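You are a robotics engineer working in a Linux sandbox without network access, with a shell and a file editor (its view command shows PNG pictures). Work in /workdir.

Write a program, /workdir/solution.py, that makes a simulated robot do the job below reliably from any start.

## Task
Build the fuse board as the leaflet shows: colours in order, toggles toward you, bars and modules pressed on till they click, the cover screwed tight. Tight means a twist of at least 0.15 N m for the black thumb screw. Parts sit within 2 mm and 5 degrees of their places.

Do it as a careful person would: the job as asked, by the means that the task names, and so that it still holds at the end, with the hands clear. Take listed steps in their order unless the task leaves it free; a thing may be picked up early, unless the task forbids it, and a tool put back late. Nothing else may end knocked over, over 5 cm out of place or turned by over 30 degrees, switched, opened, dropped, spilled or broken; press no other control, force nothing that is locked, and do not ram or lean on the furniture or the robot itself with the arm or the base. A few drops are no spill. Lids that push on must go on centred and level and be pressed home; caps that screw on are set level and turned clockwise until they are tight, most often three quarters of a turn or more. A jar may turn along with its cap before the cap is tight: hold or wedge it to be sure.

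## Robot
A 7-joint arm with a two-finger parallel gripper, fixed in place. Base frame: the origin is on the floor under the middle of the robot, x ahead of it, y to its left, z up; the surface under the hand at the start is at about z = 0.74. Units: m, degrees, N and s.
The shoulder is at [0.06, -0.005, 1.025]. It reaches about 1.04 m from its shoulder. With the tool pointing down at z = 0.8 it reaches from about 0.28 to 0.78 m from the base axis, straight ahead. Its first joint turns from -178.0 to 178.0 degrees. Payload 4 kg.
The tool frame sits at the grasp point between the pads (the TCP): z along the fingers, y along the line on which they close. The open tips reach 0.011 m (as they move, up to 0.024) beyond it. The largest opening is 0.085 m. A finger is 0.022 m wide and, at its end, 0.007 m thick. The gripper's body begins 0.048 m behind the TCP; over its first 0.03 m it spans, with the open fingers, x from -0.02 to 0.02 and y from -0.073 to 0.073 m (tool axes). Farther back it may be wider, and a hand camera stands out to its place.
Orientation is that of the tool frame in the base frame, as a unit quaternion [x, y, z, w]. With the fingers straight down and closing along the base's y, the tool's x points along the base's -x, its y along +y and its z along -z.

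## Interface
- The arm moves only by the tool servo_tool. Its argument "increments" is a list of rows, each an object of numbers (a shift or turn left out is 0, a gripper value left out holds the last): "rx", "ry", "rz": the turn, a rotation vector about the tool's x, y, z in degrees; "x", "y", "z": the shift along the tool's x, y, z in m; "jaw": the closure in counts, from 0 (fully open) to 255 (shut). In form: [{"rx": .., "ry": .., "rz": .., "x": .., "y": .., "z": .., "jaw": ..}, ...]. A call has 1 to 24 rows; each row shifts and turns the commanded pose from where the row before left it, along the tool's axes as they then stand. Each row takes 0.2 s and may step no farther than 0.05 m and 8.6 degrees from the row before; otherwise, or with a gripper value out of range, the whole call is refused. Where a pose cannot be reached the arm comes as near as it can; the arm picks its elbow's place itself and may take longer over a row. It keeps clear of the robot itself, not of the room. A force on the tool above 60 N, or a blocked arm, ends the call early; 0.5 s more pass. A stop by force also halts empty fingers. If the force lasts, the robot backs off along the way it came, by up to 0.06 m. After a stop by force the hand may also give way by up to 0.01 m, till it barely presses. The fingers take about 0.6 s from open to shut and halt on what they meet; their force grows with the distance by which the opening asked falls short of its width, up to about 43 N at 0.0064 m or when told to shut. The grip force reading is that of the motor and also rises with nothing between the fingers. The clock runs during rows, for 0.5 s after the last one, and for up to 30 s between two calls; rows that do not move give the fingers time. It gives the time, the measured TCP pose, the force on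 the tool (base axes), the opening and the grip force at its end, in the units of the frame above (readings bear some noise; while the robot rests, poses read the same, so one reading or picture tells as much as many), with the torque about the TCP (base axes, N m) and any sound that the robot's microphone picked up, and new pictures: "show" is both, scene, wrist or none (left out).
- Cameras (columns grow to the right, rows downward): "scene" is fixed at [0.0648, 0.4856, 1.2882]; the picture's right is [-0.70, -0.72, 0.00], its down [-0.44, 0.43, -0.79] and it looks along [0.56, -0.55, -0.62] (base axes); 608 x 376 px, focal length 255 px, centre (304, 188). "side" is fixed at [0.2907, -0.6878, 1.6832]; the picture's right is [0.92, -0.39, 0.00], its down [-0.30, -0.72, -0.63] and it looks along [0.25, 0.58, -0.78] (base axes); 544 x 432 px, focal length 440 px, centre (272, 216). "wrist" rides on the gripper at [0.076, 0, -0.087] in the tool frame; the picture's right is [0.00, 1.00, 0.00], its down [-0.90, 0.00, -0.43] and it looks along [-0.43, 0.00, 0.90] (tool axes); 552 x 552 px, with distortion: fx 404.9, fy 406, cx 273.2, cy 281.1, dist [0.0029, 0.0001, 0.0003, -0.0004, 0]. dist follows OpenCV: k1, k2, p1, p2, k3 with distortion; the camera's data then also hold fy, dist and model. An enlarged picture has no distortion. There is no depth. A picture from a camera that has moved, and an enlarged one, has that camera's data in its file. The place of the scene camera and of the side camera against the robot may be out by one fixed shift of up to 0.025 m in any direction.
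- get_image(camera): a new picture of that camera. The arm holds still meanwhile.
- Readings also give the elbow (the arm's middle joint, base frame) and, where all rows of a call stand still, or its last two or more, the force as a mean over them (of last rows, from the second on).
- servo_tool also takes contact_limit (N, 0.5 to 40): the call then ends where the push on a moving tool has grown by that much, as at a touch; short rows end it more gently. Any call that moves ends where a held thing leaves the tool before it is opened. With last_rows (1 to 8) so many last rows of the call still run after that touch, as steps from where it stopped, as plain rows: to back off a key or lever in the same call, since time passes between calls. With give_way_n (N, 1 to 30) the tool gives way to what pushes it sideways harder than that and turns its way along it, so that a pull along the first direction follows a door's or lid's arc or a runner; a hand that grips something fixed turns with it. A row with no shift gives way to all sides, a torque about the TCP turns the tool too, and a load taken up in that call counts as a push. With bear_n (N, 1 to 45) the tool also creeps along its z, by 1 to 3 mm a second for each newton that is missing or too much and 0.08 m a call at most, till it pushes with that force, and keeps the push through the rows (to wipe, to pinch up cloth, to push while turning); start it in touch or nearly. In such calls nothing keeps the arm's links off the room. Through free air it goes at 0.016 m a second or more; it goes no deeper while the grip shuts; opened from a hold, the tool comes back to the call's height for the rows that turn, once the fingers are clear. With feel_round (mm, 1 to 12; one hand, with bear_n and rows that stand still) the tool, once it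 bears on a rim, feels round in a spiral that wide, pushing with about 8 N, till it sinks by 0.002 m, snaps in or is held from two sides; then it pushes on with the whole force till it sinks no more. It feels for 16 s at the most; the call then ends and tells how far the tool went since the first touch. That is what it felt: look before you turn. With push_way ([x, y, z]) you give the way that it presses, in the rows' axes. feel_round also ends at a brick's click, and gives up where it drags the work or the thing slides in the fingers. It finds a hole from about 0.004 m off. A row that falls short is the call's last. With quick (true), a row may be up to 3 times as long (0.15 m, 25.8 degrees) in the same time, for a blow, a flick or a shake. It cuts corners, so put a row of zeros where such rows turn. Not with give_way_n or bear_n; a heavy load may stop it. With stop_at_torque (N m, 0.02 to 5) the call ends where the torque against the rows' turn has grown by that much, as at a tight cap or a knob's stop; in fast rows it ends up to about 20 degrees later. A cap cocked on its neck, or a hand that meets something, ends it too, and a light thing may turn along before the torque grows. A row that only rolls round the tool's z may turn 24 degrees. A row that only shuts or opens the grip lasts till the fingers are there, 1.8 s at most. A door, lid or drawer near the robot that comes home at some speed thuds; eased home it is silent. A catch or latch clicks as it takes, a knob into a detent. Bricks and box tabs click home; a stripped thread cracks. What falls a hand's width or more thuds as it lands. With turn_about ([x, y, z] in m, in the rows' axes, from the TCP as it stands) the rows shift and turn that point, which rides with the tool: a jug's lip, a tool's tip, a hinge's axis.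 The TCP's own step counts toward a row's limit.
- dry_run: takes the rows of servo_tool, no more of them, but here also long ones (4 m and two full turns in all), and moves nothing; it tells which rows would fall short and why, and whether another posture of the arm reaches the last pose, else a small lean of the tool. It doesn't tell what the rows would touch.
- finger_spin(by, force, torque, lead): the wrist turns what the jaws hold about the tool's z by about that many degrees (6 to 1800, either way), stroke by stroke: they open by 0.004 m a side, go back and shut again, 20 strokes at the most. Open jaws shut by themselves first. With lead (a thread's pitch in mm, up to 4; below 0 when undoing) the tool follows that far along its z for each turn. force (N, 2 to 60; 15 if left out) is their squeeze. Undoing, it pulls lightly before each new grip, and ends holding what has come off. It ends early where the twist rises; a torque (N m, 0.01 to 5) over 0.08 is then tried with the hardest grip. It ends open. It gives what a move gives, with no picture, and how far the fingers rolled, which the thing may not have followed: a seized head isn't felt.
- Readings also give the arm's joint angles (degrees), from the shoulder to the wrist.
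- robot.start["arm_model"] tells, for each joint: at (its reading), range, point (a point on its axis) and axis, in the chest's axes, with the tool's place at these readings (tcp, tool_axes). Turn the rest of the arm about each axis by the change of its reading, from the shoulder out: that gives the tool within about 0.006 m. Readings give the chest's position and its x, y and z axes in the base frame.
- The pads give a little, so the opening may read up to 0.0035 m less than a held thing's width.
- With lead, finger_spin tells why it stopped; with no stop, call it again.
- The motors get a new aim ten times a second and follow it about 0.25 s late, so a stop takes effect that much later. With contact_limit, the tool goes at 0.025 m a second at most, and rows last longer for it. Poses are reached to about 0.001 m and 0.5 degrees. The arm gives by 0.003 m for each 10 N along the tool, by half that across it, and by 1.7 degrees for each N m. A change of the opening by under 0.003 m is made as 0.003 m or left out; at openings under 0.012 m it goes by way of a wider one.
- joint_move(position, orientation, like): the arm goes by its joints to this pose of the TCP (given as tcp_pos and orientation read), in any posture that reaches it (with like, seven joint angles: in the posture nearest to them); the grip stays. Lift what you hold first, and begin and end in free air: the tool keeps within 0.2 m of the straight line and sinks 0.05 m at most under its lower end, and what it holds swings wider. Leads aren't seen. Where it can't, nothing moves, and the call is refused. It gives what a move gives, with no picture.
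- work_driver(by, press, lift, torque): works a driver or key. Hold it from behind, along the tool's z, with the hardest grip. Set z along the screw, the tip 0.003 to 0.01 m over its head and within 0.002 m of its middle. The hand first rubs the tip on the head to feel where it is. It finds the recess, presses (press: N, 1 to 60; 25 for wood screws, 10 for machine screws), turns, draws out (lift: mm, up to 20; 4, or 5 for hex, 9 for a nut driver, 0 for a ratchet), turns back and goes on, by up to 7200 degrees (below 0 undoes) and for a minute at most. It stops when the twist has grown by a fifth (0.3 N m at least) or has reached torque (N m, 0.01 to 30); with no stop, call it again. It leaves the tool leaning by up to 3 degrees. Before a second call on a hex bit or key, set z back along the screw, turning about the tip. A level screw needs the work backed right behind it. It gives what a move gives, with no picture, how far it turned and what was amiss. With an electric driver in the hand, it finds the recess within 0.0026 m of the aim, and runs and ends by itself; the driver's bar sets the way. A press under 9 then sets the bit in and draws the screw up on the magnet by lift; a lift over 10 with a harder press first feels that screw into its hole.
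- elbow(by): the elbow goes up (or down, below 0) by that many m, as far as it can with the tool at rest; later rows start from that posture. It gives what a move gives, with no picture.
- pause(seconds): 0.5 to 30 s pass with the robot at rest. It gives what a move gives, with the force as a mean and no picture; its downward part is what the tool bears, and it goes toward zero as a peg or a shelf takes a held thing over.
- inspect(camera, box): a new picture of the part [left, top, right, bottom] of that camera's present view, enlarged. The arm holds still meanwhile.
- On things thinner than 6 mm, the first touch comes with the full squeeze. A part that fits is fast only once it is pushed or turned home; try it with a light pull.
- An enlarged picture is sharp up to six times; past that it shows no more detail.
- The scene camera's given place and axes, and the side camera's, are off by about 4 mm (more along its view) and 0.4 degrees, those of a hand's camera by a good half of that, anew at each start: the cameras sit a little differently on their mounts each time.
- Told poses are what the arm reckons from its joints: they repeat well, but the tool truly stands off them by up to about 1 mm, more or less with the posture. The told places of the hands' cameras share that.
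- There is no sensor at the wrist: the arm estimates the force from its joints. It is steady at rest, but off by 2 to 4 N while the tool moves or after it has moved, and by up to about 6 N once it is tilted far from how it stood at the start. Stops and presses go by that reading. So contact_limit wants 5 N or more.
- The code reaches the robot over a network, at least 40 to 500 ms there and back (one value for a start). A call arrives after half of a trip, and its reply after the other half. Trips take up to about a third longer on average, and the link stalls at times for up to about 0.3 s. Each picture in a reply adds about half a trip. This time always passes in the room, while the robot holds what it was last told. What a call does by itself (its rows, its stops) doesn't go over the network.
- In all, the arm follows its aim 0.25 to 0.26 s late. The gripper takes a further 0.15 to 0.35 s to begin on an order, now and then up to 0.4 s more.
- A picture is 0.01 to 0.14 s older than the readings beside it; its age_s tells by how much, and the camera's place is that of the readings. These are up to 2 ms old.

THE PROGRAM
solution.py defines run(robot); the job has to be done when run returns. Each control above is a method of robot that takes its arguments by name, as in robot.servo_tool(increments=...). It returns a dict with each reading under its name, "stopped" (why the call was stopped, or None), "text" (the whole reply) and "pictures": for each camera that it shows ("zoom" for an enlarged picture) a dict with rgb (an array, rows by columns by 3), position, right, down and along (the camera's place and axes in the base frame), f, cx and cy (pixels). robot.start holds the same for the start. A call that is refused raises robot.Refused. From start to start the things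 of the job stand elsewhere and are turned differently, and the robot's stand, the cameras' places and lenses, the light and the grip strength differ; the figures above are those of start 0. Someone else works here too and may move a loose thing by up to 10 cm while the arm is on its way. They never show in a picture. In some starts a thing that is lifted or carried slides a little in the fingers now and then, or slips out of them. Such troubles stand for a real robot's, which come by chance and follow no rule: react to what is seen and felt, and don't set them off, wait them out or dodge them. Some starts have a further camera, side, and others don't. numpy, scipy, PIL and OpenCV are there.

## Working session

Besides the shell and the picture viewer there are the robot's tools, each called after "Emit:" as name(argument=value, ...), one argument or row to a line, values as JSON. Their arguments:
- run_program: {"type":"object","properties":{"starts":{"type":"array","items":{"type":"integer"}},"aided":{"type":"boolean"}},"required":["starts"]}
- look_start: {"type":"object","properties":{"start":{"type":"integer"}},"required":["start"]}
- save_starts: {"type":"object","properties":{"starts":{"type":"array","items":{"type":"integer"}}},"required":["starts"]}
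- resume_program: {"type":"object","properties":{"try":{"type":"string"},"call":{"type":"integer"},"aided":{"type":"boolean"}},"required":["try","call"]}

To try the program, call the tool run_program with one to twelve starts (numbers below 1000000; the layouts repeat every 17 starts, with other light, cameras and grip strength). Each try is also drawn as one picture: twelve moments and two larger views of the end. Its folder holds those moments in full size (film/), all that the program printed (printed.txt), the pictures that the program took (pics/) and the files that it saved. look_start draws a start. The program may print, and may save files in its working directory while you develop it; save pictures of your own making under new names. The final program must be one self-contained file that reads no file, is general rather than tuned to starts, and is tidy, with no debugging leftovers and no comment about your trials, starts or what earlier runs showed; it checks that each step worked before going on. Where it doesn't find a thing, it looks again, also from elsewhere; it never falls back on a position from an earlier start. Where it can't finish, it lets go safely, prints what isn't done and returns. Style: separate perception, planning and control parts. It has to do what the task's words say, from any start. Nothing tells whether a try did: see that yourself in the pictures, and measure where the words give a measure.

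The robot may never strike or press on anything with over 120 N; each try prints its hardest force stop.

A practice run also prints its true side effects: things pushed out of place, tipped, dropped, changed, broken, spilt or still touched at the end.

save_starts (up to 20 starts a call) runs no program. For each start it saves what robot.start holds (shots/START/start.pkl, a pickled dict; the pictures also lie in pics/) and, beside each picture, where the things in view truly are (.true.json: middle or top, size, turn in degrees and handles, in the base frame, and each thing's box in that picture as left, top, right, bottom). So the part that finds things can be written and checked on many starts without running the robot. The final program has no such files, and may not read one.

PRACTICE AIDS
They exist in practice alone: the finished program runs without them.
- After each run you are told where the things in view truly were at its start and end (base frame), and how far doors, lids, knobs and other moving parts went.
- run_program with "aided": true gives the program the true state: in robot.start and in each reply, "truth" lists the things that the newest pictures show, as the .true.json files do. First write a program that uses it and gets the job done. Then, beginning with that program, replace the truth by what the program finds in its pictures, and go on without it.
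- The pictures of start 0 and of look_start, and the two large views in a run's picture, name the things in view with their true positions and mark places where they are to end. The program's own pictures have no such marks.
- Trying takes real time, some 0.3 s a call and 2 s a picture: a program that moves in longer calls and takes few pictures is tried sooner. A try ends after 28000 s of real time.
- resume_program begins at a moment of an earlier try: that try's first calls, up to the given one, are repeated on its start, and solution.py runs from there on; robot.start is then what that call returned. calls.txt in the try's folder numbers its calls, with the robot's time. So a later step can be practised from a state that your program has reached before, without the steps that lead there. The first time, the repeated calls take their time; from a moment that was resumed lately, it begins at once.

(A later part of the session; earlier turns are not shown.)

Emit:
run_program(
  starts=[121,123,125,126,127,128,132,133,141,146],
)

```text
start 121: the program ran to its end; ended at 2444 s after 1298 calls; force stops 0; side effects: none; picture: runs/028_start121/film.png
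truly, at the start (base frame, m): fuse board case middle [0.561, -0.016, 0.784], turned -4.0 degrees; black cable entry middle [0.554, -0.237, 0.762], turned -90.0 degrees; black cable entry middle [0.554, -0.301, 0.762], turned -90.0 degrees; black cable entry middle [0.52, -0.177, 0.753], turned 21.0 degrees; black cable entry middle [0.492, -0.492, 0.753], turned 132.0 degrees; white fuse board cover middle [0.684, -0.333, 0.776], turned -90.0 degrees; red isolator module middle [0.784, 0.43, 0.764], turned 0.0 degrees; teal leakage module middle [0.718, 0.324, 0.789], turned -90.0 degrees; black breaker module middle [0.604, 0.363, 0.789], turned -90.0 degrees; yellow breaker module middle [0.604, 0.222, 0.789], turned -90.0 degrees; blue breaker module middle [0.604, 0.269, 0.789], turned -90.0 degrees; orange breaker module middle [0.604, 0.175, 0.789], turned -90.0 degrees; purple breaker module middle [0.604, 0.41, 0.789], turned -90.0 degrees; green breaker module middle [0.604, 0.316, 0.789], turned -90.0 degrees; grey blank module middle [0.718, 0.256, 0.785], turned -90.0 degrees; grey blank module middle [0.767, 0.151, 0.758], turned -48.0 degrees
truly, at the end (base frame, m): fuse board case middle [0.519, -0.01, 0.784], turned -90.0 degrees; black cable entry middle [0.602, 0.02, 0.781], turned -90.0 degrees; black cable entry middle [0.601, -0.1, 0.781], turned 90.0 degrees; black cable entry middle [0.602, -0.04, 0.781], turned 90.0 degrees; black cable entry middle [0.602, 0.08, 0.781], turned -90.0 degrees; white fuse board cover middle [0.52, -0.01, 0.821], turned -90.0 degrees; red isolator module middle [0.497, 0.081, 0.804], turned -90.0 degrees; teal leakage module middle [0.497, 0.045, 0.804], turned -90.0 degrees; black breaker module middle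 [0.497, 0.017, 0.804], turned -90.0 degrees; yellow breaker module middle [0.497, -0.001, 0.804], turned -90.0 degrees; blue breaker module middle [0.497, -0.019, 0.804], turned -90.0 degrees; orange breaker module middle [0.497, -0.036, 0.804], turned -90.0 degrees; purple breaker module middle [0.497, -0.055, 0.804], turned -90.0 degrees; green breaker module middle [0.497, -0.072, 0.804], turned -90.0 degrees; grey blank module middle [0.497, -0.09, 0.8], turned -90.0 degrees; grey blank module middle [0.497, -0.108, 0.799], turned -91.0 degrees
The fuse board is built. 2 setbacks

start 123: the program ran to its end; ended at 2167 s after 1108 calls; force stops 0; side effects: none; picture: runs/028_start123/film.png
truly, at the start (base frame, m): fuse board case middle [0.52, -0.04, 0.784], turned -3.0 degrees; black cable entry middle [0.558, -0.292, 0.762], turned -90.0 degrees; black cable entry middle [0.584, -0.21, 0.753], turned 53.0 degrees; black cable entry middle [0.517, -0.253, 0.762], turned 72.0 degrees; black cable entry middle [0.571, -0.525, 0.762], turned 28.0 degrees; white fuse board cover middle [0.688, -0.388, 0.776], turned -90.0 degrees; red isolator module middle [0.794, 0.347, 0.763], turned 0.0 degrees; teal leakage module middle [0.718, 0.274, 0.789], turned -90.0 degrees; black breaker module middle [0.604, 0.313, 0.789], turned -90.0 degrees; yellow breaker module middle [0.604, 0.172, 0.789], turned -90.0 degrees; blue breaker module middle [0.604, 0.219, 0.789], turned -90.0 degrees; orange breaker module middle [0.604, 0.125, 0.789], turned -90.0 degrees; purple breaker module middle [0.604, 0.36, 0.789], turned -90.0 degrees; green breaker module middle [0.604, 0.266, 0.789], turned -90.0 degrees; grey blank module middle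 [0.767, 0.217, 0.758], turned -1.0 degrees; grey blank module middle [0.702, 0.105, 0.758], turned -93.0 degrees
truly, at the end (base frame, m): fuse board case middle [0.51, -0.079, 0.784], turned -90.0 degrees; black cable entry middle [0.593, -0.05, 0.781], turned 90.0 degrees; black cable entry middle [0.592, -0.17, 0.781], turned 90.0 degrees; black cable entry middle [0.593, 0.011, 0.781], turned -90.0 degrees; black cable entry middle [0.593, -0.11, 0.781], turned -90.0 degrees; white fuse board cover middle [0.511, -0.08, 0.821], turned -90.0 degrees; red isolator module middle [0.488, 0.011, 0.804], turned -90.0 degrees; teal leakage module middle [0.488, -0.025, 0.803], turned -90.0 degrees; black breaker module middle [0.488, -0.052, 0.804], turned -90.0 degrees; yellow breaker module middle [0.488, -0.07, 0.804], turned -90.0 degrees; blue breaker module middle [0.488, -0.088, 0.803], turned -90.0 degrees; orange breaker module middle [0.488, -0.106, 0.803], turned -90.0 degrees; purple breaker module middle [0.488, -0.124, 0.803], turned -90.0 degrees; green breaker module middle [0.488, -0.142, 0.804], turned -90.0 degrees; grey blank module middle [0.488, -0.178, 0.8], turned -90.0 degrees; grey blank module middle [0.488, -0.16, 0.8], turned -90.0 degrees
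The fuse board is built. 0 setbacks

start 125: the program ran to its end; ended at 2120 s after 1026 calls; force stops 0; side effects: none; picture: runs/028_start125/film.png
truly, at the start (base frame, m): fuse board case middle [0.586, -0.113, 0.784], turned 6.0 degrees; black cable entry middle [0.601, -0.253, 0.762], turned 22.0 degrees; black cable entry middle [0.604, -0.351, 0.762], turned -90.0 degrees; black cable entry middle [0.604, -0.415, 0.762], turned -90.0 degrees; black cable entry middle [0.604, -0.479, 0.762], turned -90.0 degrees; white fuse board cover middle [0.734, -0.383, 0.776], turned -90.0 degrees; red isolator module middle [0.768, 0.348, 0.789], turned -90.0 degrees; teal leakage module middle [0.768, 0.274, 0.789], turned -90.0 degrees; black breaker module middle [0.654, 0.313, 0.789], turned -90.0 degrees; yellow breaker module middle [0.654, 0.172, 0.789], turned -90.0 degrees; blue breaker module middle [0.654, 0.219, 0.789], turned -90.0 degrees; orange breaker module middle [0.654, 0.125, 0.789], turned -90.0 degrees; purple breaker module middle [0.654, 0.36, 0.789], turned -90.0 degrees; green breaker module middle [0.654, 0.266, 0.789], turned -90.0 degrees; grey blank module middle [0.768, 0.206, 0.785], turned -90.0 degrees; grey blank module middle [0.808, 0.083, 0.755], turned -84.0 degrees
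truly, at the end (base frame, m): fuse board case middle [0.5, -0.068, 0.784], turned -90.0 degrees; black cable entry middle [0.582, 0.022, 0.781], turned 90.0 degrees; black cable entry middle [0.583, -0.098, 0.781], turned 90.0 degrees; black cable entry middle [0.583, -0.038, 0.781], turned -90.0 degrees; black cable entry middle [0.583, -0.158, 0.781], turned 90.0 degrees; white fuse board cover middle [0.5, -0.068, 0.821], turned -90.0 degrees; red isolator module middle [0.478, 0.022, 0.804], turned -90.0 degrees; teal leakage module middle [0.478, -0.015, 0.803], turned -90.0 degrees; black breaker module middle [0.478, -0.041, 0.803], turned -90.0 degrees; yellow breaker module middle [0.478, -0.059, 0.804], turned -90.0 degrees; blue breaker module middle [0.478, -0.077, 0.803], turned -90.0 degrees; orange breaker module middle [0.478, -0.095, 0.804], turned -90.0 degrees; purple breaker module middle [0.478, -0.113, 0.804], turned -90.0 degrees; green breaker module middle [0.478, -0.131, 0.804], turned -90.0 degrees; grey blank module middle [0.478, -0.149, 0.799], turned -90.0 degrees; grey blank module middle [0.478, -0.167, 0.8], turned 90.0 degrees
The fuse board is built. 0 setbacks

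start 126: the program ran to its end; ended at 2266 s after 1156 calls; force stops 0; side effects: none; picture: runs/028_start126/film.png
truly, at the start (base frame, m): fuse board case middle [0.566, -0.025, 0.784], turned 13.0 degrees; black cable entry middle [0.583, -0.198, 0.762], turned -119.0 degrees; black cable entry middle [0.604, -0.301, 0.762], turned -90.0 degrees; black cable entry middle [0.604, -0.365, 0.762], turned -90.0 degrees; black cable entry middle [0.621, -0.465, 0.762], turned 36.0 degrees; white fuse board cover middle [0.734, -0.333, 0.776], turned -90.0 degrees; red isolator module middle [0.802, 0.429, 0.764], turned 89.0 degrees; teal leakage module middle [0.761, 0.299, 0.789], turned -91.0 degrees; black breaker module middle [0.647, 0.339, 0.789], turned -91.0 degrees; yellow breaker module middle [0.646, 0.198, 0.789], turned -91.0 degrees; blue breaker module middle [0.646, 0.245, 0.789], turned -91.0 degrees; orange breaker module middle [0.645, 0.151, 0.789], turned -91.0 degrees; purple breaker module middle [0.648, 0.386, 0.789], turned -91.0 degrees; green breaker module middle [0.647, 0.292, 0.789], turned -91.0 degrees; grey blank module middle [0.799, 0.14, 0.758], turned -38.0 degrees; grey blank module middle [0.759, 0.175, 0.785], turned -91.0 degrees
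truly, at the end (base frame, m): fuse board case middle [0.457, -0.029, 0.784], turned -90.0 degrees; black cable entry middle [0.54, 0.06, 0.781], turned -90.0 degrees; black cable entry middle [0.54, 0.0, 0.781], turned 90.0 degrees; black cable entry middle [0.539, -0.119, 0.781], turned 90.0 degrees; black cable entry middle [0.539, -0.059, 0.781], turned 90.0 degrees; white fuse board cover middle [0.457, -0.029, 0.821], turned -90.0 degrees; red isolator module middle [0.436, 0.061, 0.803], turned -90.0 degrees; teal leakage module middle [0.435, 0.025, 0.804], turned -90.0 degrees; black breaker module middle [0.436, -0.002, 0.804], turned -90.0 degrees; yellow breaker module middle [0.436, -0.02, 0.804], turned -90.0 degrees; blue breaker module middle [0.436, -0.038, 0.804], turned -90.0 degrees; orange breaker module middle [0.436, -0.056, 0.803], turned -90.0 degrees; purple breaker module middle [0.435, -0.074, 0.804], turned -90.0 degrees; green breaker module middle [0.435, -0.092, 0.803], turned -90.0 degrees; grey blank module middle [0.435, -0.128, 0.8], turned 90.0 degrees; grey blank module middle [0.435, -0.11, 0.8], turned -90.0 degrees
The fuse board is built. 5 setbacks

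start 127: the program ran to its end; ended at 2141 s after 1166 calls; force stops 0; side effects: none; picture: runs/028_start127/film.png
truly, at the start (base frame, m): fuse board case middle [0.605, -0.02, 0.784], turned -90.0 degrees; black cable entry middle [0.554, -0.237, 0.762], turned -90.0 degrees; black cable entry middle [0.554, -0.301, 0.762], turned -90.0 degrees; black cable entry middle [0.554, -0.365, 0.762], turned -90.0 degrees; black cable entry middle [0.554, -0.429, 0.762], turned -90.0 degrees; white fuse board cover middle [0.684, -0.333, 0.776], turned -90.0 degrees; red isolator module middle [0.718, 0.398, 0.789], turned -90.0 degrees; teal leakage module middle [0.718, 0.324, 0.789], turned -90.0 degrees; black breaker module middle [0.604, 0.363, 0.789], turned -90.0 degrees; yellow breaker module middle [0.604, 0.222, 0.789], turned -90.0 degrees; blue breaker module middle [0.604, 0.269, 0.789], turned -90.0 degrees; orange breaker module middle [0.604, 0.175, 0.789], turned -90.0 degrees; purple breaker module middle [0.604, 0.41, 0.789], turned -90.0 degrees; green breaker module middle [0.604, 0.316, 0.789], turned -90.0 degrees; grey blank module middle [0.712, 0.148, 0.758], turned -90.0 degrees; grey blank module middle [0.768, 0.255, 0.758], turned 4.0 degrees
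truly, at the end (base frame, m): fuse board case middle [0.508, -0.02, 0.784], turned -90.0 degrees; black cable entry middle [0.59, -0.11, 0.781], turned 90.0 degrees; black cable entry middle [0.591, 0.07, 0.781], turned 90.0 degrees; black cable entry middle [0.59, -0.05, 0.781], turned 90.0 degrees; black cable entry middle [0.591, 0.01, 0.781], turned -90.0 degrees; white fuse board cover middle [0.509, -0.02, 0.821], turned -90.0 degrees; red isolator module middle [0.487, 0.071, 0.803], turned -90.0 degrees; teal leakage module middle [0.487, 0.035, 0.803], turned -90.0 degrees; black breaker module middle [0.487, 0.008, 0.804], turned -90.0 degrees; yellow breaker module middle [0.487, -0.01, 0.804], turned -90.0 degrees; blue breaker module middle [0.487, -0.028, 0.804], turned -90.0 degrees; orange breaker module middle [0.487, -0.046, 0.803], turned -90.0 degrees; purple breaker module middle [0.486, -0.064, 0.804], turned -90.0 degrees; green breaker module middle [0.486, -0.082, 0.804], turned -90.0 degrees; grey blank module middle [0.486, -0.1, 0.8], turned 89.0 degrees; grey blank module middle [0.486, -0.118, 0.8], turned 89.0 degrees
The fuse board is built. 1 setbacks

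start 128: the program ran to its end; ended at 1827 s after 980 calls; force stops 0; side effects: none; picture: runs/028_start128/film.png
truly, at the start (base frame, m): fuse board case middle [0.619, 0.019, 0.784], turned -1.0 degrees; black cable entry middle [0.633, -0.158, 0.753], turned -22.0 degrees; black cable entry middle [0.518, -0.345, 0.762], turned 27.0 degrees; black cable entry middle [0.566, -0.368, 0.762], turned -88.0 degrees; black cable entry middle [0.57, -0.469, 0.762], turned 85.0 degrees; white fuse board cover middle [0.695, -0.333, 0.776], turned -88.0 degrees; red isolator module middle [0.784, 0.399, 0.764], turned 0.0 degrees; teal leakage module middle [0.718, 0.324, 0.789], turned -90.0 degrees; black breaker module middle [0.604, 0.363, 0.789], turned -90.0 degrees; yellow breaker module middle [0.604, 0.222, 0.789], turned -90.0 degrees; blue breaker module middle [0.604, 0.269, 0.789], turned -90.0 degrees; orange breaker module middle [0.604, 0.175, 0.789], turned -90.0 degrees; purple breaker module middle [0.604, 0.41, 0.789], turned -90.0 degrees; green breaker module middle [0.604, 0.316, 0.789], turned -90.0 degrees; grey blank module middle [0.718, 0.256, 0.785], turned -90.0 degrees; grey blank module middle [0.757, 0.166, 0.758], turned -23.0 degrees
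truly, at the end (base frame, m): fuse board case middle [0.521, -0.028, 0.784], turned -90.0 degrees; black cable entry middle [0.604, -0.118, 0.781], turned -90.0 degrees; black cable entry middle [0.604, 0.062, 0.781], turned 90.0 degrees; black cable entry middle [0.604, 0.001, 0.781], turned 90.0 degrees; black cable entry middle [0.604, -0.058, 0.781], turned 90.0 degrees; white fuse board cover middle [0.522, -0.028, 0.821], turned -90.0 degrees; red isolator module middle [0.499, 0.062, 0.804], turned -90.0 degrees; teal leakage module middle [0.499, 0.026, 0.803], turned -90.0 degrees; black breaker module middle [0.5, -0.001, 0.804], turned -90.0 degrees; yellow breaker module middle [0.5, -0.02, 0.803], turned -90.0 degrees; blue breaker module middle [0.5, -0.037, 0.804], turned -90.0 degrees; orange breaker module middle [0.5, -0.055, 0.804], turned -90.0 degrees; purple breaker module middle [0.5, -0.073, 0.804], turned -90.0 degrees; green breaker module middle [0.5, -0.091, 0.804], turned -90.0 degrees; grey blank module middle [0.5, -0.11, 0.799], turned -90.0 degrees; grey blank module middle [0.5, -0.127, 0.799], turned -90.0 degrees
The fuse board is built. 0 setbacks

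start 132: the program ran to its end; ended at 1877 s after 1079 calls; force stops 0; side effects: none; picture: runs/028_start132/film.png
truly, at the start (base frame, m): fuse board case middle [0.524, -0.011, 0.784], turned -180.0 degrees; black cable entry middle [0.503, -0.153, 0.753], turned 115.0 degrees; black cable entry middle [0.554, -0.301, 0.762], turned -90.0 degrees; black cable entry middle [0.554, -0.365, 0.762], turned -90.0 degrees; black cable entry middle [0.56, -0.465, 0.762], turned -146.0 degrees; white fuse board cover middle [0.684, -0.333, 0.776], turned -90.0 degrees; red isolator module middle [0.718, 0.398, 0.789], turned -90.0 degrees; teal leakage module middle [0.787, 0.254, 0.764], turned 0.0 degrees; black breaker module middle [0.604, 0.363, 0.789], turned -90.0 degrees; yellow breaker module middle [0.604, 0.222, 0.789], turned -90.0 degrees; blue breaker module middle [0.604, 0.269, 0.789], turned -90.0 degrees; orange breaker module middle [0.604, 0.175, 0.789], turned -90.0 degrees; purple breaker module middle [0.604, 0.41, 0.789], turned -90.0 degrees; green breaker module middle [0.604, 0.316, 0.789], turned -90.0 degrees; grey blank module middle [0.698, 0.142, 0.756], turned -90.0 degrees; grey blank module middle [0.718, 0.2, 0.785], turned -90.0 degrees
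truly, at the end (base frame, m): fuse board case middle [0.5, -0.029, 0.784], turned -90.0 degrees; black cable entry middle [0.583, 0.062, 0.781], turned -90.0 degrees; black cable entry middle [0.583, -0.059, 0.781], turned 90.0 degrees; black cable entry middle [0.583, 0.002, 0.781], turned 90.0 degrees; black cable entry middle [0.582, -0.118, 0.781], turned -90.0 degrees; white fuse board cover middle [0.5, -0.029, 0.821], turned -90.0 degrees; red isolator module middle [0.478, 0.062, 0.803], turned -90.0 degrees; teal leakage module middle [0.478, 0.026, 0.803], turned -90.0 degrees; black breaker module middle [0.478, -0.002, 0.804], turned -90.0 degrees; yellow breaker module middle [0.479, -0.02, 0.804], turned -90.0 degrees; blue breaker module middle [0.479, -0.038, 0.804], turned -90.0 degrees; orange breaker module middle [0.478, -0.055, 0.804], turned -90.0 degrees; purple breaker module middle [0.478, -0.073, 0.804], turned -90.0 degrees; green breaker module middle [0.478, -0.091, 0.804], turned -90.0 degrees; grey blank module middle [0.478, -0.127, 0.8], turned 90.0 degrees; grey blank module middle [0.478, -0.109, 0.799], turned -90.0 degrees
The fuse board is built. 0 setbacks

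start 133: the program ran to its end; ended at 1986 s after 1063 calls; force stops 0; side effects: none; picture: runs/028_start133/film.png
truly, at the start (base frame, m): fuse board case middle [0.515, -0.16, 0.784], turned -90.0 degrees; black cable entry middle [0.507, -0.387, 0.762], turned -91.0 degrees; black cable entry middle [0.643, -0.3, 0.753], turned 50.0 degrees; black cable entry middle [0.505, -0.515, 0.762], turned -91.0 degrees; black cable entry middle [0.52, -0.619, 0.762], turned -68.0 degrees; white fuse board cover middle [0.635, -0.485, 0.776], turned -91.0 degrees; red isolator module middle [0.668, 0.248, 0.789], turned -90.0 degrees; teal leakage module middle [0.668, 0.174, 0.789], turned -90.0 degrees; black breaker module middle [0.554, 0.213, 0.789], turned -90.0 degrees; yellow breaker module middle [0.554, 0.072, 0.789], turned -90.0 degrees; blue breaker module middle [0.554, 0.119, 0.789], turned -90.0 degrees; orange breaker module middle [0.554, 0.025, 0.789], turned -90.0 degrees; purple breaker module middle [0.554, 0.26, 0.789], turned -90.0 degrees; green breaker module middle [0.554, 0.166, 0.789], turned -90.0 degrees; grey blank module middle [0.683, 0.292, 0.779], turned 102.0 degrees; grey blank module middle [0.734, 0.083, 0.755], turned 0.0 degrees
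truly, at the end (base frame, m): fuse board case middle [0.514, -0.16, 0.784], turned -90.0 degrees; black cable entry middle [0.596, -0.129, 0.781], turned -90.0 degrees; black cable entry middle [0.597, -0.249, 0.781], turned -90.0 degrees; black cable entry middle [0.596, -0.07, 0.781], turned -90.0 degrees; black cable entry middle [0.597, -0.189, 0.781], turned -90.0 degrees; white fuse board cover middle [0.514, -0.159, 0.821], turned -90.0 degrees; red isolator module middle [0.492, -0.07, 0.803], turned -90.0 degrees; teal leakage module middle [0.492, -0.105, 0.803], turned -90.0 degrees; black breaker module middle [0.493, -0.133, 0.804], turned -90.0 degrees; yellow breaker module middle [0.493, -0.151, 0.804], turned -90.0 degrees; blue breaker module middle [0.493, -0.169, 0.804], turned -90.0 degrees; orange breaker module middle [0.493, -0.187, 0.804], turned -90.0 degrees; purple breaker module middle [0.493, -0.205, 0.804], turned -90.0 degrees; green breaker module middle [0.493, -0.223, 0.804], turned -90.0 degrees; grey blank module middle [0.493, -0.24, 0.8], turned -90.0 degrees; grey blank module middle [0.493, -0.259, 0.799], turned -90.0 degrees
The fuse board is built. 0 setbacks

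start 141: the program ran to its end; ended at 2556 s after 1378 calls; force stops 0; side effects: none; picture: runs/028_start141/film.png
truly, at the start (base frame, m): fuse board case middle [0.555, 0.03, 0.784], turned -90.0 degrees; black cable entry middle [0.482, -0.131, 0.752], turned 180.0 degrees; black cable entry middle [0.504, -0.251, 0.762], turned -90.0 degrees; black cable entry middle [0.504, -0.315, 0.762], turned -90.0 degrees; black cable entry middle [0.504, -0.379, 0.762], turned -90.0 degrees; white fuse board cover middle [0.634, -0.283, 0.776], turned -90.0 degrees; red isolator module middle [0.668, 0.448, 0.789], turned -90.0 degrees; teal leakage module middle [0.668, 0.374, 0.789], turned -90.0 degrees; black breaker module middle [0.554, 0.413, 0.789], turned -90.0 degrees; yellow breaker module middle [0.554, 0.272, 0.789], turned -90.0 degrees; blue breaker module middle [0.554, 0.319, 0.789], turned -90.0 degrees; orange breaker module middle [0.554, 0.225, 0.789], turned -90.0 degrees; purple breaker module middle [0.554, 0.46, 0.789], turned -90.0 degrees; green breaker module middle [0.554, 0.366, 0.789], turned -90.0 degrees; grey blank module middle [0.715, 0.32, 0.758], turned 15.0 degrees; grey blank module middle [0.67, 0.221, 0.784], turned -98.0 degrees
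truly, at the end (base frame, m): fuse board case middle [0.555, 0.03, 0.784], turned -90.0 degrees; black cable entry middle [0.637, -0.06, 0.781], turned 90.0 degrees; black cable entry middle [0.637, 0.0, 0.781], turned 90.0 degrees; black cable entry middle [0.637, 0.12, 0.781], turned -90.0 degrees; black cable entry middle [0.637, 0.06, 0.781], turned 90.0 degrees; white fuse board cover middle [0.555, 0.03, 0.821], turned -90.0 degrees; red isolator module middle [0.533, 0.12, 0.803], turned -90.0 degrees; teal leakage module middle [0.533, 0.084, 0.804], turned -90.0 degrees; black breaker module middle [0.533, 0.057, 0.804], turned -90.0 degrees; yellow breaker module middle [0.533, 0.039, 0.804], turned -90.0 degrees; blue breaker module middle [0.533, 0.021, 0.804], turned -90.0 degrees; orange breaker module middle [0.533, 0.003, 0.804], turned -90.0 degrees; purple breaker module middle [0.533, -0.015, 0.804], turned -90.0 degrees; green breaker module middle [0.533, -0.033, 0.804], turned -90.0 degrees; grey blank module middle [0.533, -0.068, 0.8], turned -90.0 degrees; grey blank module middle [0.533, -0.051, 0.799], turned 90.0 degrees
The fuse board is built. 3 setbacks

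start 146: the program ran to its end; ended at 2213 s after 1052 calls; force stops 0; side effects: none; picture: runs/028_start146/film.png
truly, at the start (base frame, m): fuse board case middle [0.497, -0.124, 0.784], turned 167.0 degrees; black cable entry middle [0.504, -0.337, 0.762], turned -90.0 degrees; black cable entry middle [0.477, -0.464, 0.762], turned 72.0 degrees; black cable entry middle [0.498, -0.299, 0.762], turned 176.0 degrees; black cable entry middle [0.487, -0.593, 0.753], turned 141.0 degrees; white fuse board cover middle [0.634, -0.433, 0.776], turned -90.0 degrees; red isolator module middle [0.744, 0.348, 0.762], turned 50.0 degrees; teal leakage module middle [0.668, 0.224, 0.789], turned -90.0 degrees; black breaker module middle [0.554, 0.263, 0.789], turned -90.0 degrees; yellow breaker module middle [0.554, 0.122, 0.789], turned -90.0 degrees; blue breaker module middle [0.554, 0.169, 0.789], turned -90.0 degrees; orange breaker module middle [0.554, 0.075, 0.789], turned -90.0 degrees; purple breaker module middle [0.554, 0.31, 0.789], turned -90.0 degrees; green breaker module middle [0.554, 0.216, 0.789], turned -90.0 degrees; grey blank module middle [0.668, 0.156, 0.785], turned -90.0 degrees; grey blank module middle [0.717, 0.07, 0.758], turned 19.0 degrees
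truly, at the end (base frame, m): fuse board case middle [0.54, -0.121, 0.784], turned -90.0 degrees; black cable entry middle [0.622, -0.211, 0.781], turned 90.0 degrees; black cable entry middle [0.623, -0.031, 0.781], turned 90.0 degrees; black cable entry middle [0.622, -0.151, 0.781], turned 90.0 degrees; black cable entry middle [0.623, -0.091, 0.781], turned -90.0 degrees; white fuse board cover middle [0.541, -0.12, 0.821], turned -90.0 degrees; red isolator module middle [0.518, -0.03, 0.803], turned -90.0 degrees; teal leakage module middle [0.518, -0.066, 0.804], turned -90.0 degrees; black breaker module middle [0.518, -0.093, 0.804], turned -90.0 degrees; yellow breaker module middle [0.518, -0.111, 0.804], turned -90.0 degrees; blue breaker module middle [0.518, -0.129, 0.804], turned -90.0 degrees; orange breaker module middle [0.518, -0.147, 0.804], turned -90.0 degrees; purple breaker module middle [0.518, -0.165, 0.804], turned -90.0 degrees; green breaker module middle [0.518, -0.183, 0.804], turned -90.0 degrees; grey blank module middle [0.517, -0.201, 0.799], turned -90.0 degrees; grey blank module middle [0.517, -0.219, 0.8], turned 90.0 degrees
The fuse board is built. 0 setbacks
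```

```bash
cd /workdir; grep -H -e '^!!' -e suppressed -e Traceback -e REFUSED -e 'STOP:' runs/028_*/log.txt | grep -v 'torque asked' | cut -c1-220; grep -h END runs/028_*/log.txt; grep -H '^== 1 ' runs/028_*/log.txt; tail -n 3 runs/028_start121/printed.txt; ls runs/028_start121 | grep -v state
```

```text
runs/028_start121/log.txt:!! #275 Could not fit the green bar yet: it slid in the fingers.
runs/028_start121/log.txt:   #356 747s se21  [681.3 -82.  852.9] e41.1/0.2  F [1.1 0.6 0.2] w21.3 q[  6  55  32  60 -27  71 -47] STOP:stopped in row 19: the held thing left the tool; the commanded pose is now the measure
runs/028_start121/log.txt:!! #356 Could not fit the cable entry yet: it slipped out of the fingers.
runs/028_start121/log.txt:!! #1298 The fuse board is built.
runs/028_start123/log.txt:!! #1108 The fuse board is built.
runs/028_start125/log.txt:!! #1026 The fuse board is built.
runs/028_start126/log.txt:!! #109 Could not fit the green bar yet: it is not where it was.
runs/028_start126/log.txt:!! #190 Could not fit the cable entry yet: it slid in the fingers.
runs/028_start126/log.txt:   #221 468s se24  [ 595.  -130.7  892.5] e142.2/0.3  F [ 0.9 -0.3  0.3] w6.8 q[  0  42  25  77 -18  66 117] STOP:stopped in row 16: the held thing left the tool; the commanded pose is now the m
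runs/028_start126/log.txt:!! #221 Could not fit the cable entry yet: it slipped out of the fingers.
runs/028_start126/log.txt:   #265 564s se24  [679.5 -17.8 799.1] e2.3/81.6  F [ 1.2 -3.1 -2.2] w22.1 q[-15  69  16  52 -55  87  29] STOP:stopped in row 13: the held thing left the tool; the commanded pose is now the meas
runs/028_start126/log.txt:!! #265 Could not fit the cable entry yet: it slipped out of the fingers.
runs/028_start126/log.txt:!! #558 Could not fit the yellow breaker yet: it slid in the fingers.
runs/028_start126/log.txt:!! #1156 The fuse board is built.
runs/028_start127/log.txt:!! #651 Could not fit the blank yet: it is not where it was.
runs/028_start127/log.txt:!! #1166 The fuse board is built.
runs/028_start128/log.txt:!! #980 The fuse board is built.
runs/028_start132/log.txt:!! #1079 The fuse board is built.
runs/028_start133/log.txt:!! #1063 The fuse board is built.
runs/028_start141/log.txt:!! #126 Could not fit the green bar yet: it does not sit in the fingers as it should.
runs/028_start141/log.txt:   #150 328s se24  [593.7 -27.2 828. ] e2.3/0.7  F [-0.4 -0.4  0.8] w75.2 q[ -17   35  -17  118  -63   -7 -110] STOP:stopped in row 24: the held thing left the tool; the commanded pose is now th
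runs/028_start141/log.txt:!! #150 Could not fit the green bar yet: it slipped out of the fingers.
runs/028_start141/log.txt:   #545 1058s se24  [582.6 208.1 922.3] e251.1/0.5  F [-1.4  0.3  1.1] w36.5 q[ 11  42 -20  71  14  69  59] STOP:stopped in row 13: the held thing left the tool; the commanded pose is now the me
runs/028_start141/log.txt:!! #545 Could not fit the green breaker yet: it slipped out of the fingers.
runs/028_start141/log.txt:!! #1378 The fuse board is built.
runs/028_start146/log.txt:!! #1052 The fuse board is built.
END calls 1298 t 2443.5 cpu 244 pics 291 MB 306
END calls 1108 t 2166.3 cpu 149 pics 227 MB 292
END calls 1026 t 2118.8 cpu 133 pics 201 MB 273
END calls 1156 t 2265.1 cpu 145 pics 237 MB 299
END calls 1166 t 2140.8 cpu 161 pics 256 MB 278
END calls 980 t 1826.8 cpu 135 pics 190 MB 286
END calls 1079 t 1877.2 cpu 137 pics 209 MB 293
END calls 1063 t 1985.5 cpu 128 pics 191 MB 266
END calls 1378 t 2555.8 cpu 164 pics 296 MB 268
END calls 1052 t 2211.8 cpu 134 pics 210 MB 262
runs/028_start121/log.txt:== 1 stand the case facing the robot call 158 t 386.3 cpu 133 pics 69
runs/028_start123/log.txt:== 1 stand the case facing the robot call 43 t 114.5 cpu 58 pics 20
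runs/028_start125/log.txt:== 1 stand the case facing the robot call 35 t 100.0 cpu 50 pics 16
runs/028_start126/log.txt:== 1 stand the case facing the robot call 30 t 51.6 cpu 50 pics 14
runs/028_start127/log.txt:== 1 stand the case facing the robot call 137 t 299.3 cpu 72 pics 54
runs/028_start128/log.txt:== 1 stand the case facing the robot call 30 t 50.6 cpu 56 pics 14
runs/028_start132/log.txt:== 1 stand the case facing the robot call 31 t 45.6 cpu 50 pics 14
runs/028_start133/log.txt:== 1 stand the case facing the robot call 30 t 50.9 cpu 49 pics 14
runs/028_start141/log.txt:== 1 stand the case facing the robot call 72 t 180.7 cpu 59 pics 30
runs/028_start146/log.txt:== 1 stand the case facing the robot call 53 t 141.0 cpu 54 pics 24
The fuse board is built. 2 setbacks
calls.txt
film
film.png
log.txt
p
pics
printed.txt
solution.py
```

View /workdir/runs/028_start126/film.png

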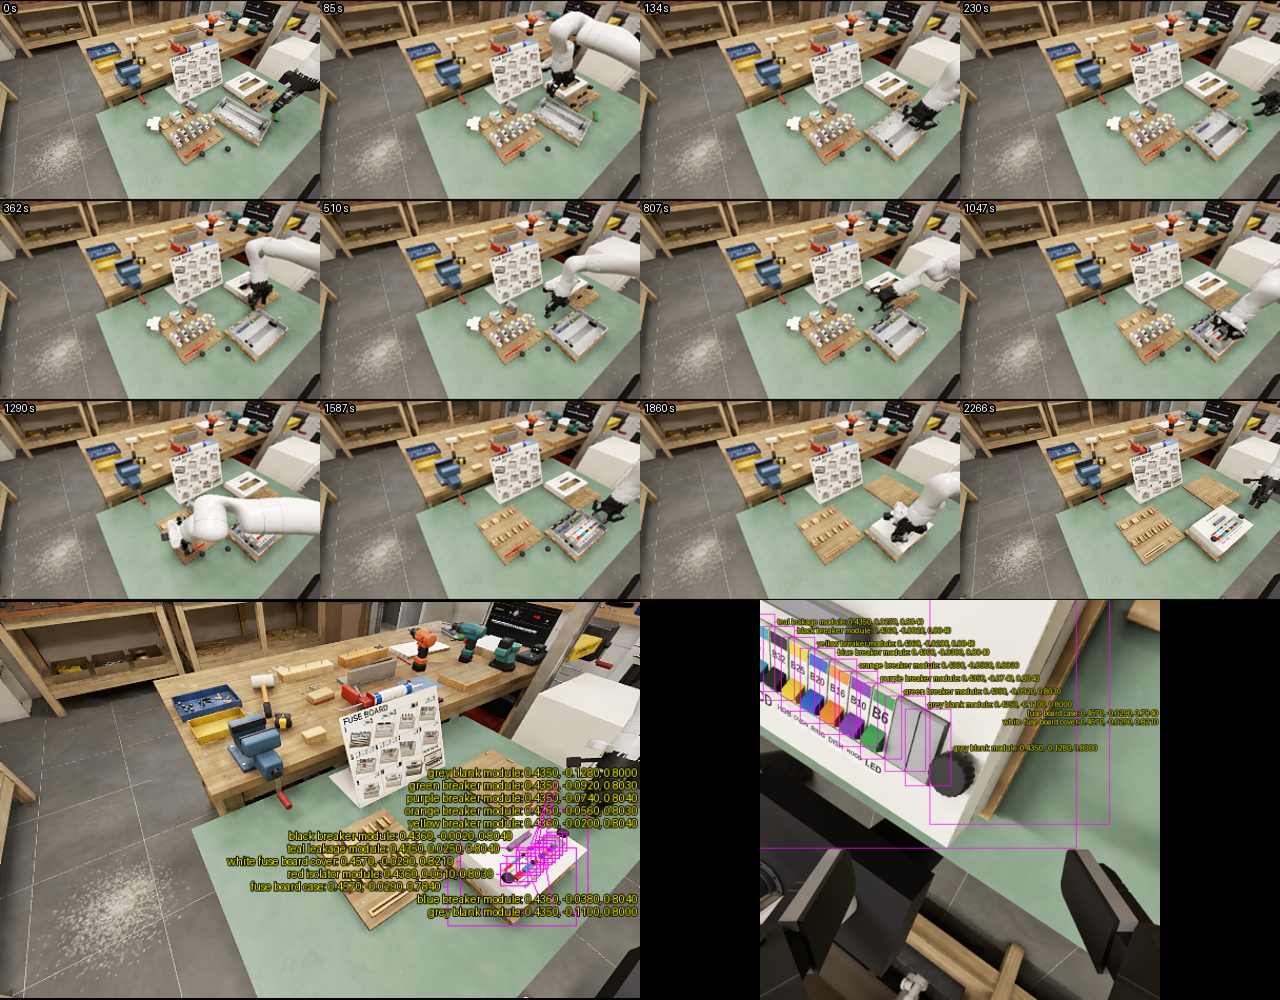

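```bash
cd /workdir && for r in 121 127; do echo "--- $r"; sed '/^== 1 /q' runs/028_start$r/log.txt | grep -v '^   #' | cut -c1-260; done
```

```text
--- 121
== 0 look the table over call 0 t 0 cpu 1 pics 0
 refine green bar [32, 34] [ 435.8 -296.   760.3   61.     0.5 -161. ] -> [ 437.7 -299.8  747.3   60.7    0.1  -90.2] sight2.0 agr0.81 new0.78 sup0.68 mk0.96
 refine green bar [32, 34, 38, 41] [ 437.7 -299.8  747.3   60.7    0.1  -90.2] -> [ 437.5 -299.7  747.1   60.8    0.1  -90. ] sight4.0 agr0.86 new0.81 sup0.69 mk0.96
 refine cable entry [43, 45] [ 521.8 -176.6  737.8 -160.5    1.4    1.2] -> [ 520.8 -177.1  740.4 -159.2   -0.1   -0. ] sight2.0 agr0.85 new0.52 sup0.66 mk1.00
 refine thumb screw [47, 50] [674.4 -58.6 778.8  77.2 -28.6  95.4] -> None
 refine thumb screw [47, 50, 52, 54] [674.4 -58.6 778.8  77.2 -28.6  95.4] -> None
 review [57, 60, 62] [('orange breaker', None), ('thumb screw', None)]
 review [65, 67, 69] [('orange breaker', None), ('thumb screw', None)]
 review [71, 73, 75] [('orange breaker', None), ('thumb screw', None)]
 review [77, 80, 82] [('orange breaker', array([604.2, 175.4, 749.2, -89.6,   0.2,  -0.1])), ('thumb screw', None)]
 review [84, 87, 89] [('thumb screw', array([677.3, -54.2, 775.1,  52.8,  76.9,  90.3]))]
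 refine thumb screw [91, 93] [677.3 -54.2 775.1  52.8  76.9  90.3] -> None
 refine thumb screw [91, 93, 95, 97] [677.3 -54.2 775.1  52.8  76.9  90.3] -> None
 review [100, 103, 105] [('thumb screw', None)]
 stretch
 review [0, 0, 0, 0, 0, 0, 0, 0, 0, 0, 0, 0, 0, 110, 112, 114, 116, 118, 120, 122, 124, 126, 128, 130, 132, 134] [('cable entry', array([ 555.1, -236.4,  749.2,  -88.8,    0.5,   -1.1])), ('cable entry', array([ 555.2, -301.4,  749.5,  -89.1,    0.3,   -0.7]))
 refine thumb screw [137, 139] [695.3 -52.8 775.3 -55.1  17.6  92.4] -> None
 refine thumb screw [137, 139, 141, 144] [695.3 -52.8 775.3 -55.1  17.6  92.4] -> None
 review [147, 149, 151] [('thumb screw', None)]
 review [153, 156, 158] [('thumb screw', None)]
  S case [562.  -14.3 739.   -4.   -0.    0.1] 3.0
  S module tray [603.9 293.8 739.6 -89.9   0.   -0. ] 3.0
  S cover tray [ 556.2 -333.1  741.1  -90.1    0.     0. ] 2.0
  S cover [ 685.2 -332.7  750.1  -89.9   -0.1   -0.1] 2.0
  S leaflet [806.5 -19.7 740.5 -90.2   0.   -0. ] 2.0
  S comb [ 398.3  360.4  745.1 -122.9    0.3  -90.2] 2.0
  S red isolator [ 746.1  426.8  769.9   -0.   -79.1 -172. ] 2.0
  S teal leakage module [718.1 325.6 749.2 -89.5   0.3   0.4] 2.0
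  S black breaker [603.9 364.6 749.4 -90.    0.2   0.4] 2.0
  S yellow breaker [604.5 223.3 749.7 -90.2   0.2   0.4] 2.0
  S blue breaker [605.2 270.6 749.8 -89.7   0.2   1.2] 2.0
  S orange breaker [604.2 175.4 749.2 -89.6   0.2  -0.1] 2.0
  S purple breaker [604.1 411.9 749.7 -90.1   0.5   0.3] 2.0
  S green breaker [603.6 317.5 749.3 -90.    0.1   0.4] 2.0
  S blue bar [ 507.9 -268.5  759.   -89.8   -0.4    1.5] 2.0
  S green bar [ 437.5 -299.7  747.1   60.8    0.1  -90. ] 0.9000000000000001
  S blank [719.3 257.8 747.3 -89.3   0.7   0.7] 2.0
  S blank [ 733.7  147.3  757.1 -165.5  -88.8   -7.1] 2.0
  S cable entry [ 555.1 -236.4  749.2  -88.8    0.5   -1.1] 2.0
  S cable entry [ 555.2 -301.4  749.5  -89.1    0.3   -0.7] 3.0
  S cable entry [ 493.5 -491.9  739.9  131.8   -1.6   -0.8] 2.0
  S cable entry [ 520.8 -177.1  740.4 -159.2   -0.1   -0. ] 0.9000000000000001
  S thumb screw [499.8 446.  754.2  -1.6  -1.8   2.6] 2.0
  S thumb screw None 3.0
corr [-0.1  1.3 -1.   0.1  0.3  0.1]
== 1 stand the case facing the robot call 158 t 386.3 cpu 133 pics 69
--- 127
== 0 look the table over call 0 t 0 cpu 1 pics 0
 refine blue bar [33, 35] [ 507.2 -291.   758.1  -89.8   -0.2    0.2] -> [ 506.1 -280.7  757.   -90.    -0.2    0.5] sight2.0 agr0.67 new0.35 sup0.59 mk0.76
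 refine thumb screw [37, 41] [ 710.3 -436.1  754.2 -104.2  -10.2   67.2] -> None
 refine thumb screw [37, 41, 43, 47] [ 710.3 -436.1  754.2 -104.2  -10.2   67.2] -> None
 review [52, 55, 57] [('thumb screw', array([670.4, 104. , 777.9,   0.3,  16.9,  -7.5]))]
 refine thumb screw [60, 63] [670.4 104.  777.9   0.3  16.9  -7.5] -> None
 refine thumb screw [60, 63, 65, 68] [670.4 104.  777.9   0.3  16.9  -7.5] -> None
 review [71, 74, 76] [('thumb screw', array([ 704.1, -279.4,  762.9,  165.7,  -70.8, -169.8]))]
 refine thumb screw [79, 82] [ 704.1 -279.4  762.9  165.7  -70.8 -169.8] -> None
 refine thumb screw [79, 82, 84, 86] [ 704.1 -279.4  762.9  165.7  -70.8 -169.8] -> None
 review [89, 92, 95] [('thumb screw', array([ 705.4, -324.3,  763.7, -122.7,  -52.4,  128.5]))]
 refine thumb screw [98, 100] [ 705.4 -324.3  763.7 -122.7  -52.4  128.5] -> None
 refine thumb screw [98, 100, 103, 105] [ 705.4 -324.3  763.7 -122.7  -52.4  128.5] -> None
 stretch
 review [0, 0, 0, 0, 0, 0, 0, 0, 0, 0, 0, 0, 0, 111, 113, 115, 117, 119, 121, 123, 125, 127, 129, 131, 134, 137] [('thumb screw', array([427.6, 178.7, 752.3,  73.8,   4.4,   1.7]))]
  S case [606.1 -20.2 739.9 -89.9   0.    0.1] 2.0
  S module tray [604.6 292.8 740.2 -89.9  -0.    0.1] 3.0
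  S cover tray [ 555.2 -334.4  741.2  -90.    -0.    -0. ] 2.0
  S cover [ 685.2 -334.   750.1  -90.    -0.2    0. ] 2.0
  S leaflet [805.3 -21.9 741.2 -90.   -0.   -0. ] 2.0
  S comb [518.2 349.1 759.1 -89.9  -0.   -0.8] 2.0
  S red isolator [718.8 398.6 749.9 -90.    0.1   0.2] 2.0
  S teal leakage module [718.6 324.3 750.2 -90.1  -0.1   0.1] 2.0
  S black breaker [604.2 363.7 749.8 -90.    0.1  -0. ] 2.0
  S yellow breaker [604.6 222.4 749.8 -90.1  -0.1   0.1] 2.0
  S blue breaker [604.7 269.5 749.6 -90.    0.    0.2] 2.0
  S orange breaker [604.7 175.4 749.7 -90.1   0.    0.2] 2.0
  S purple breaker [604.4 410.7 749.9 -90.1   0.    0.1] 2.0
  S green breaker [604.4 316.4 749.7 -90.1  -0.1   0.1] 2.0
  S blue bar [ 506.1 -280.7  757.   -90.    -0.2    0.5] 0.9000000000000001
  S green bar [ 471.3 -462.7  753.6  -21.5   -4.3  -94.8] 2.0
  S blank [747.7 146.1 758.1 102.7  88.2 -73.8] 2.0
  S blank [771.8 289.8 758.4 -26.3  88.3  67.9] 2.0
  S cable entry [ 554.6 -366.4  749.5  -90.2   -0.2   -1. ] 2.0
  S cable entry [ 554.3 -430.2  749.5  -89.9    0.5   -1.6] 2.0
  S cable entry [ 554.6 -237.7  748.9  -89.9    0.2   -1.2] 2.0
  S cable entry [ 554.7 -302.2  748.2  -89.9   -0.7    0.9] 2.0
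  S thumb screw [464.5 372.5 754.  -68.2  -2.5   1.5] 2.0
  S thumb screw [427.6 178.7 752.3  73.8   4.4   1.7] 2.0
corr [-3.3 -0.9 -2.2  0.1  0.1  0. ]
== 1 stand the case facing the robot call 137 t 299.3 cpu 72 pics 54
```

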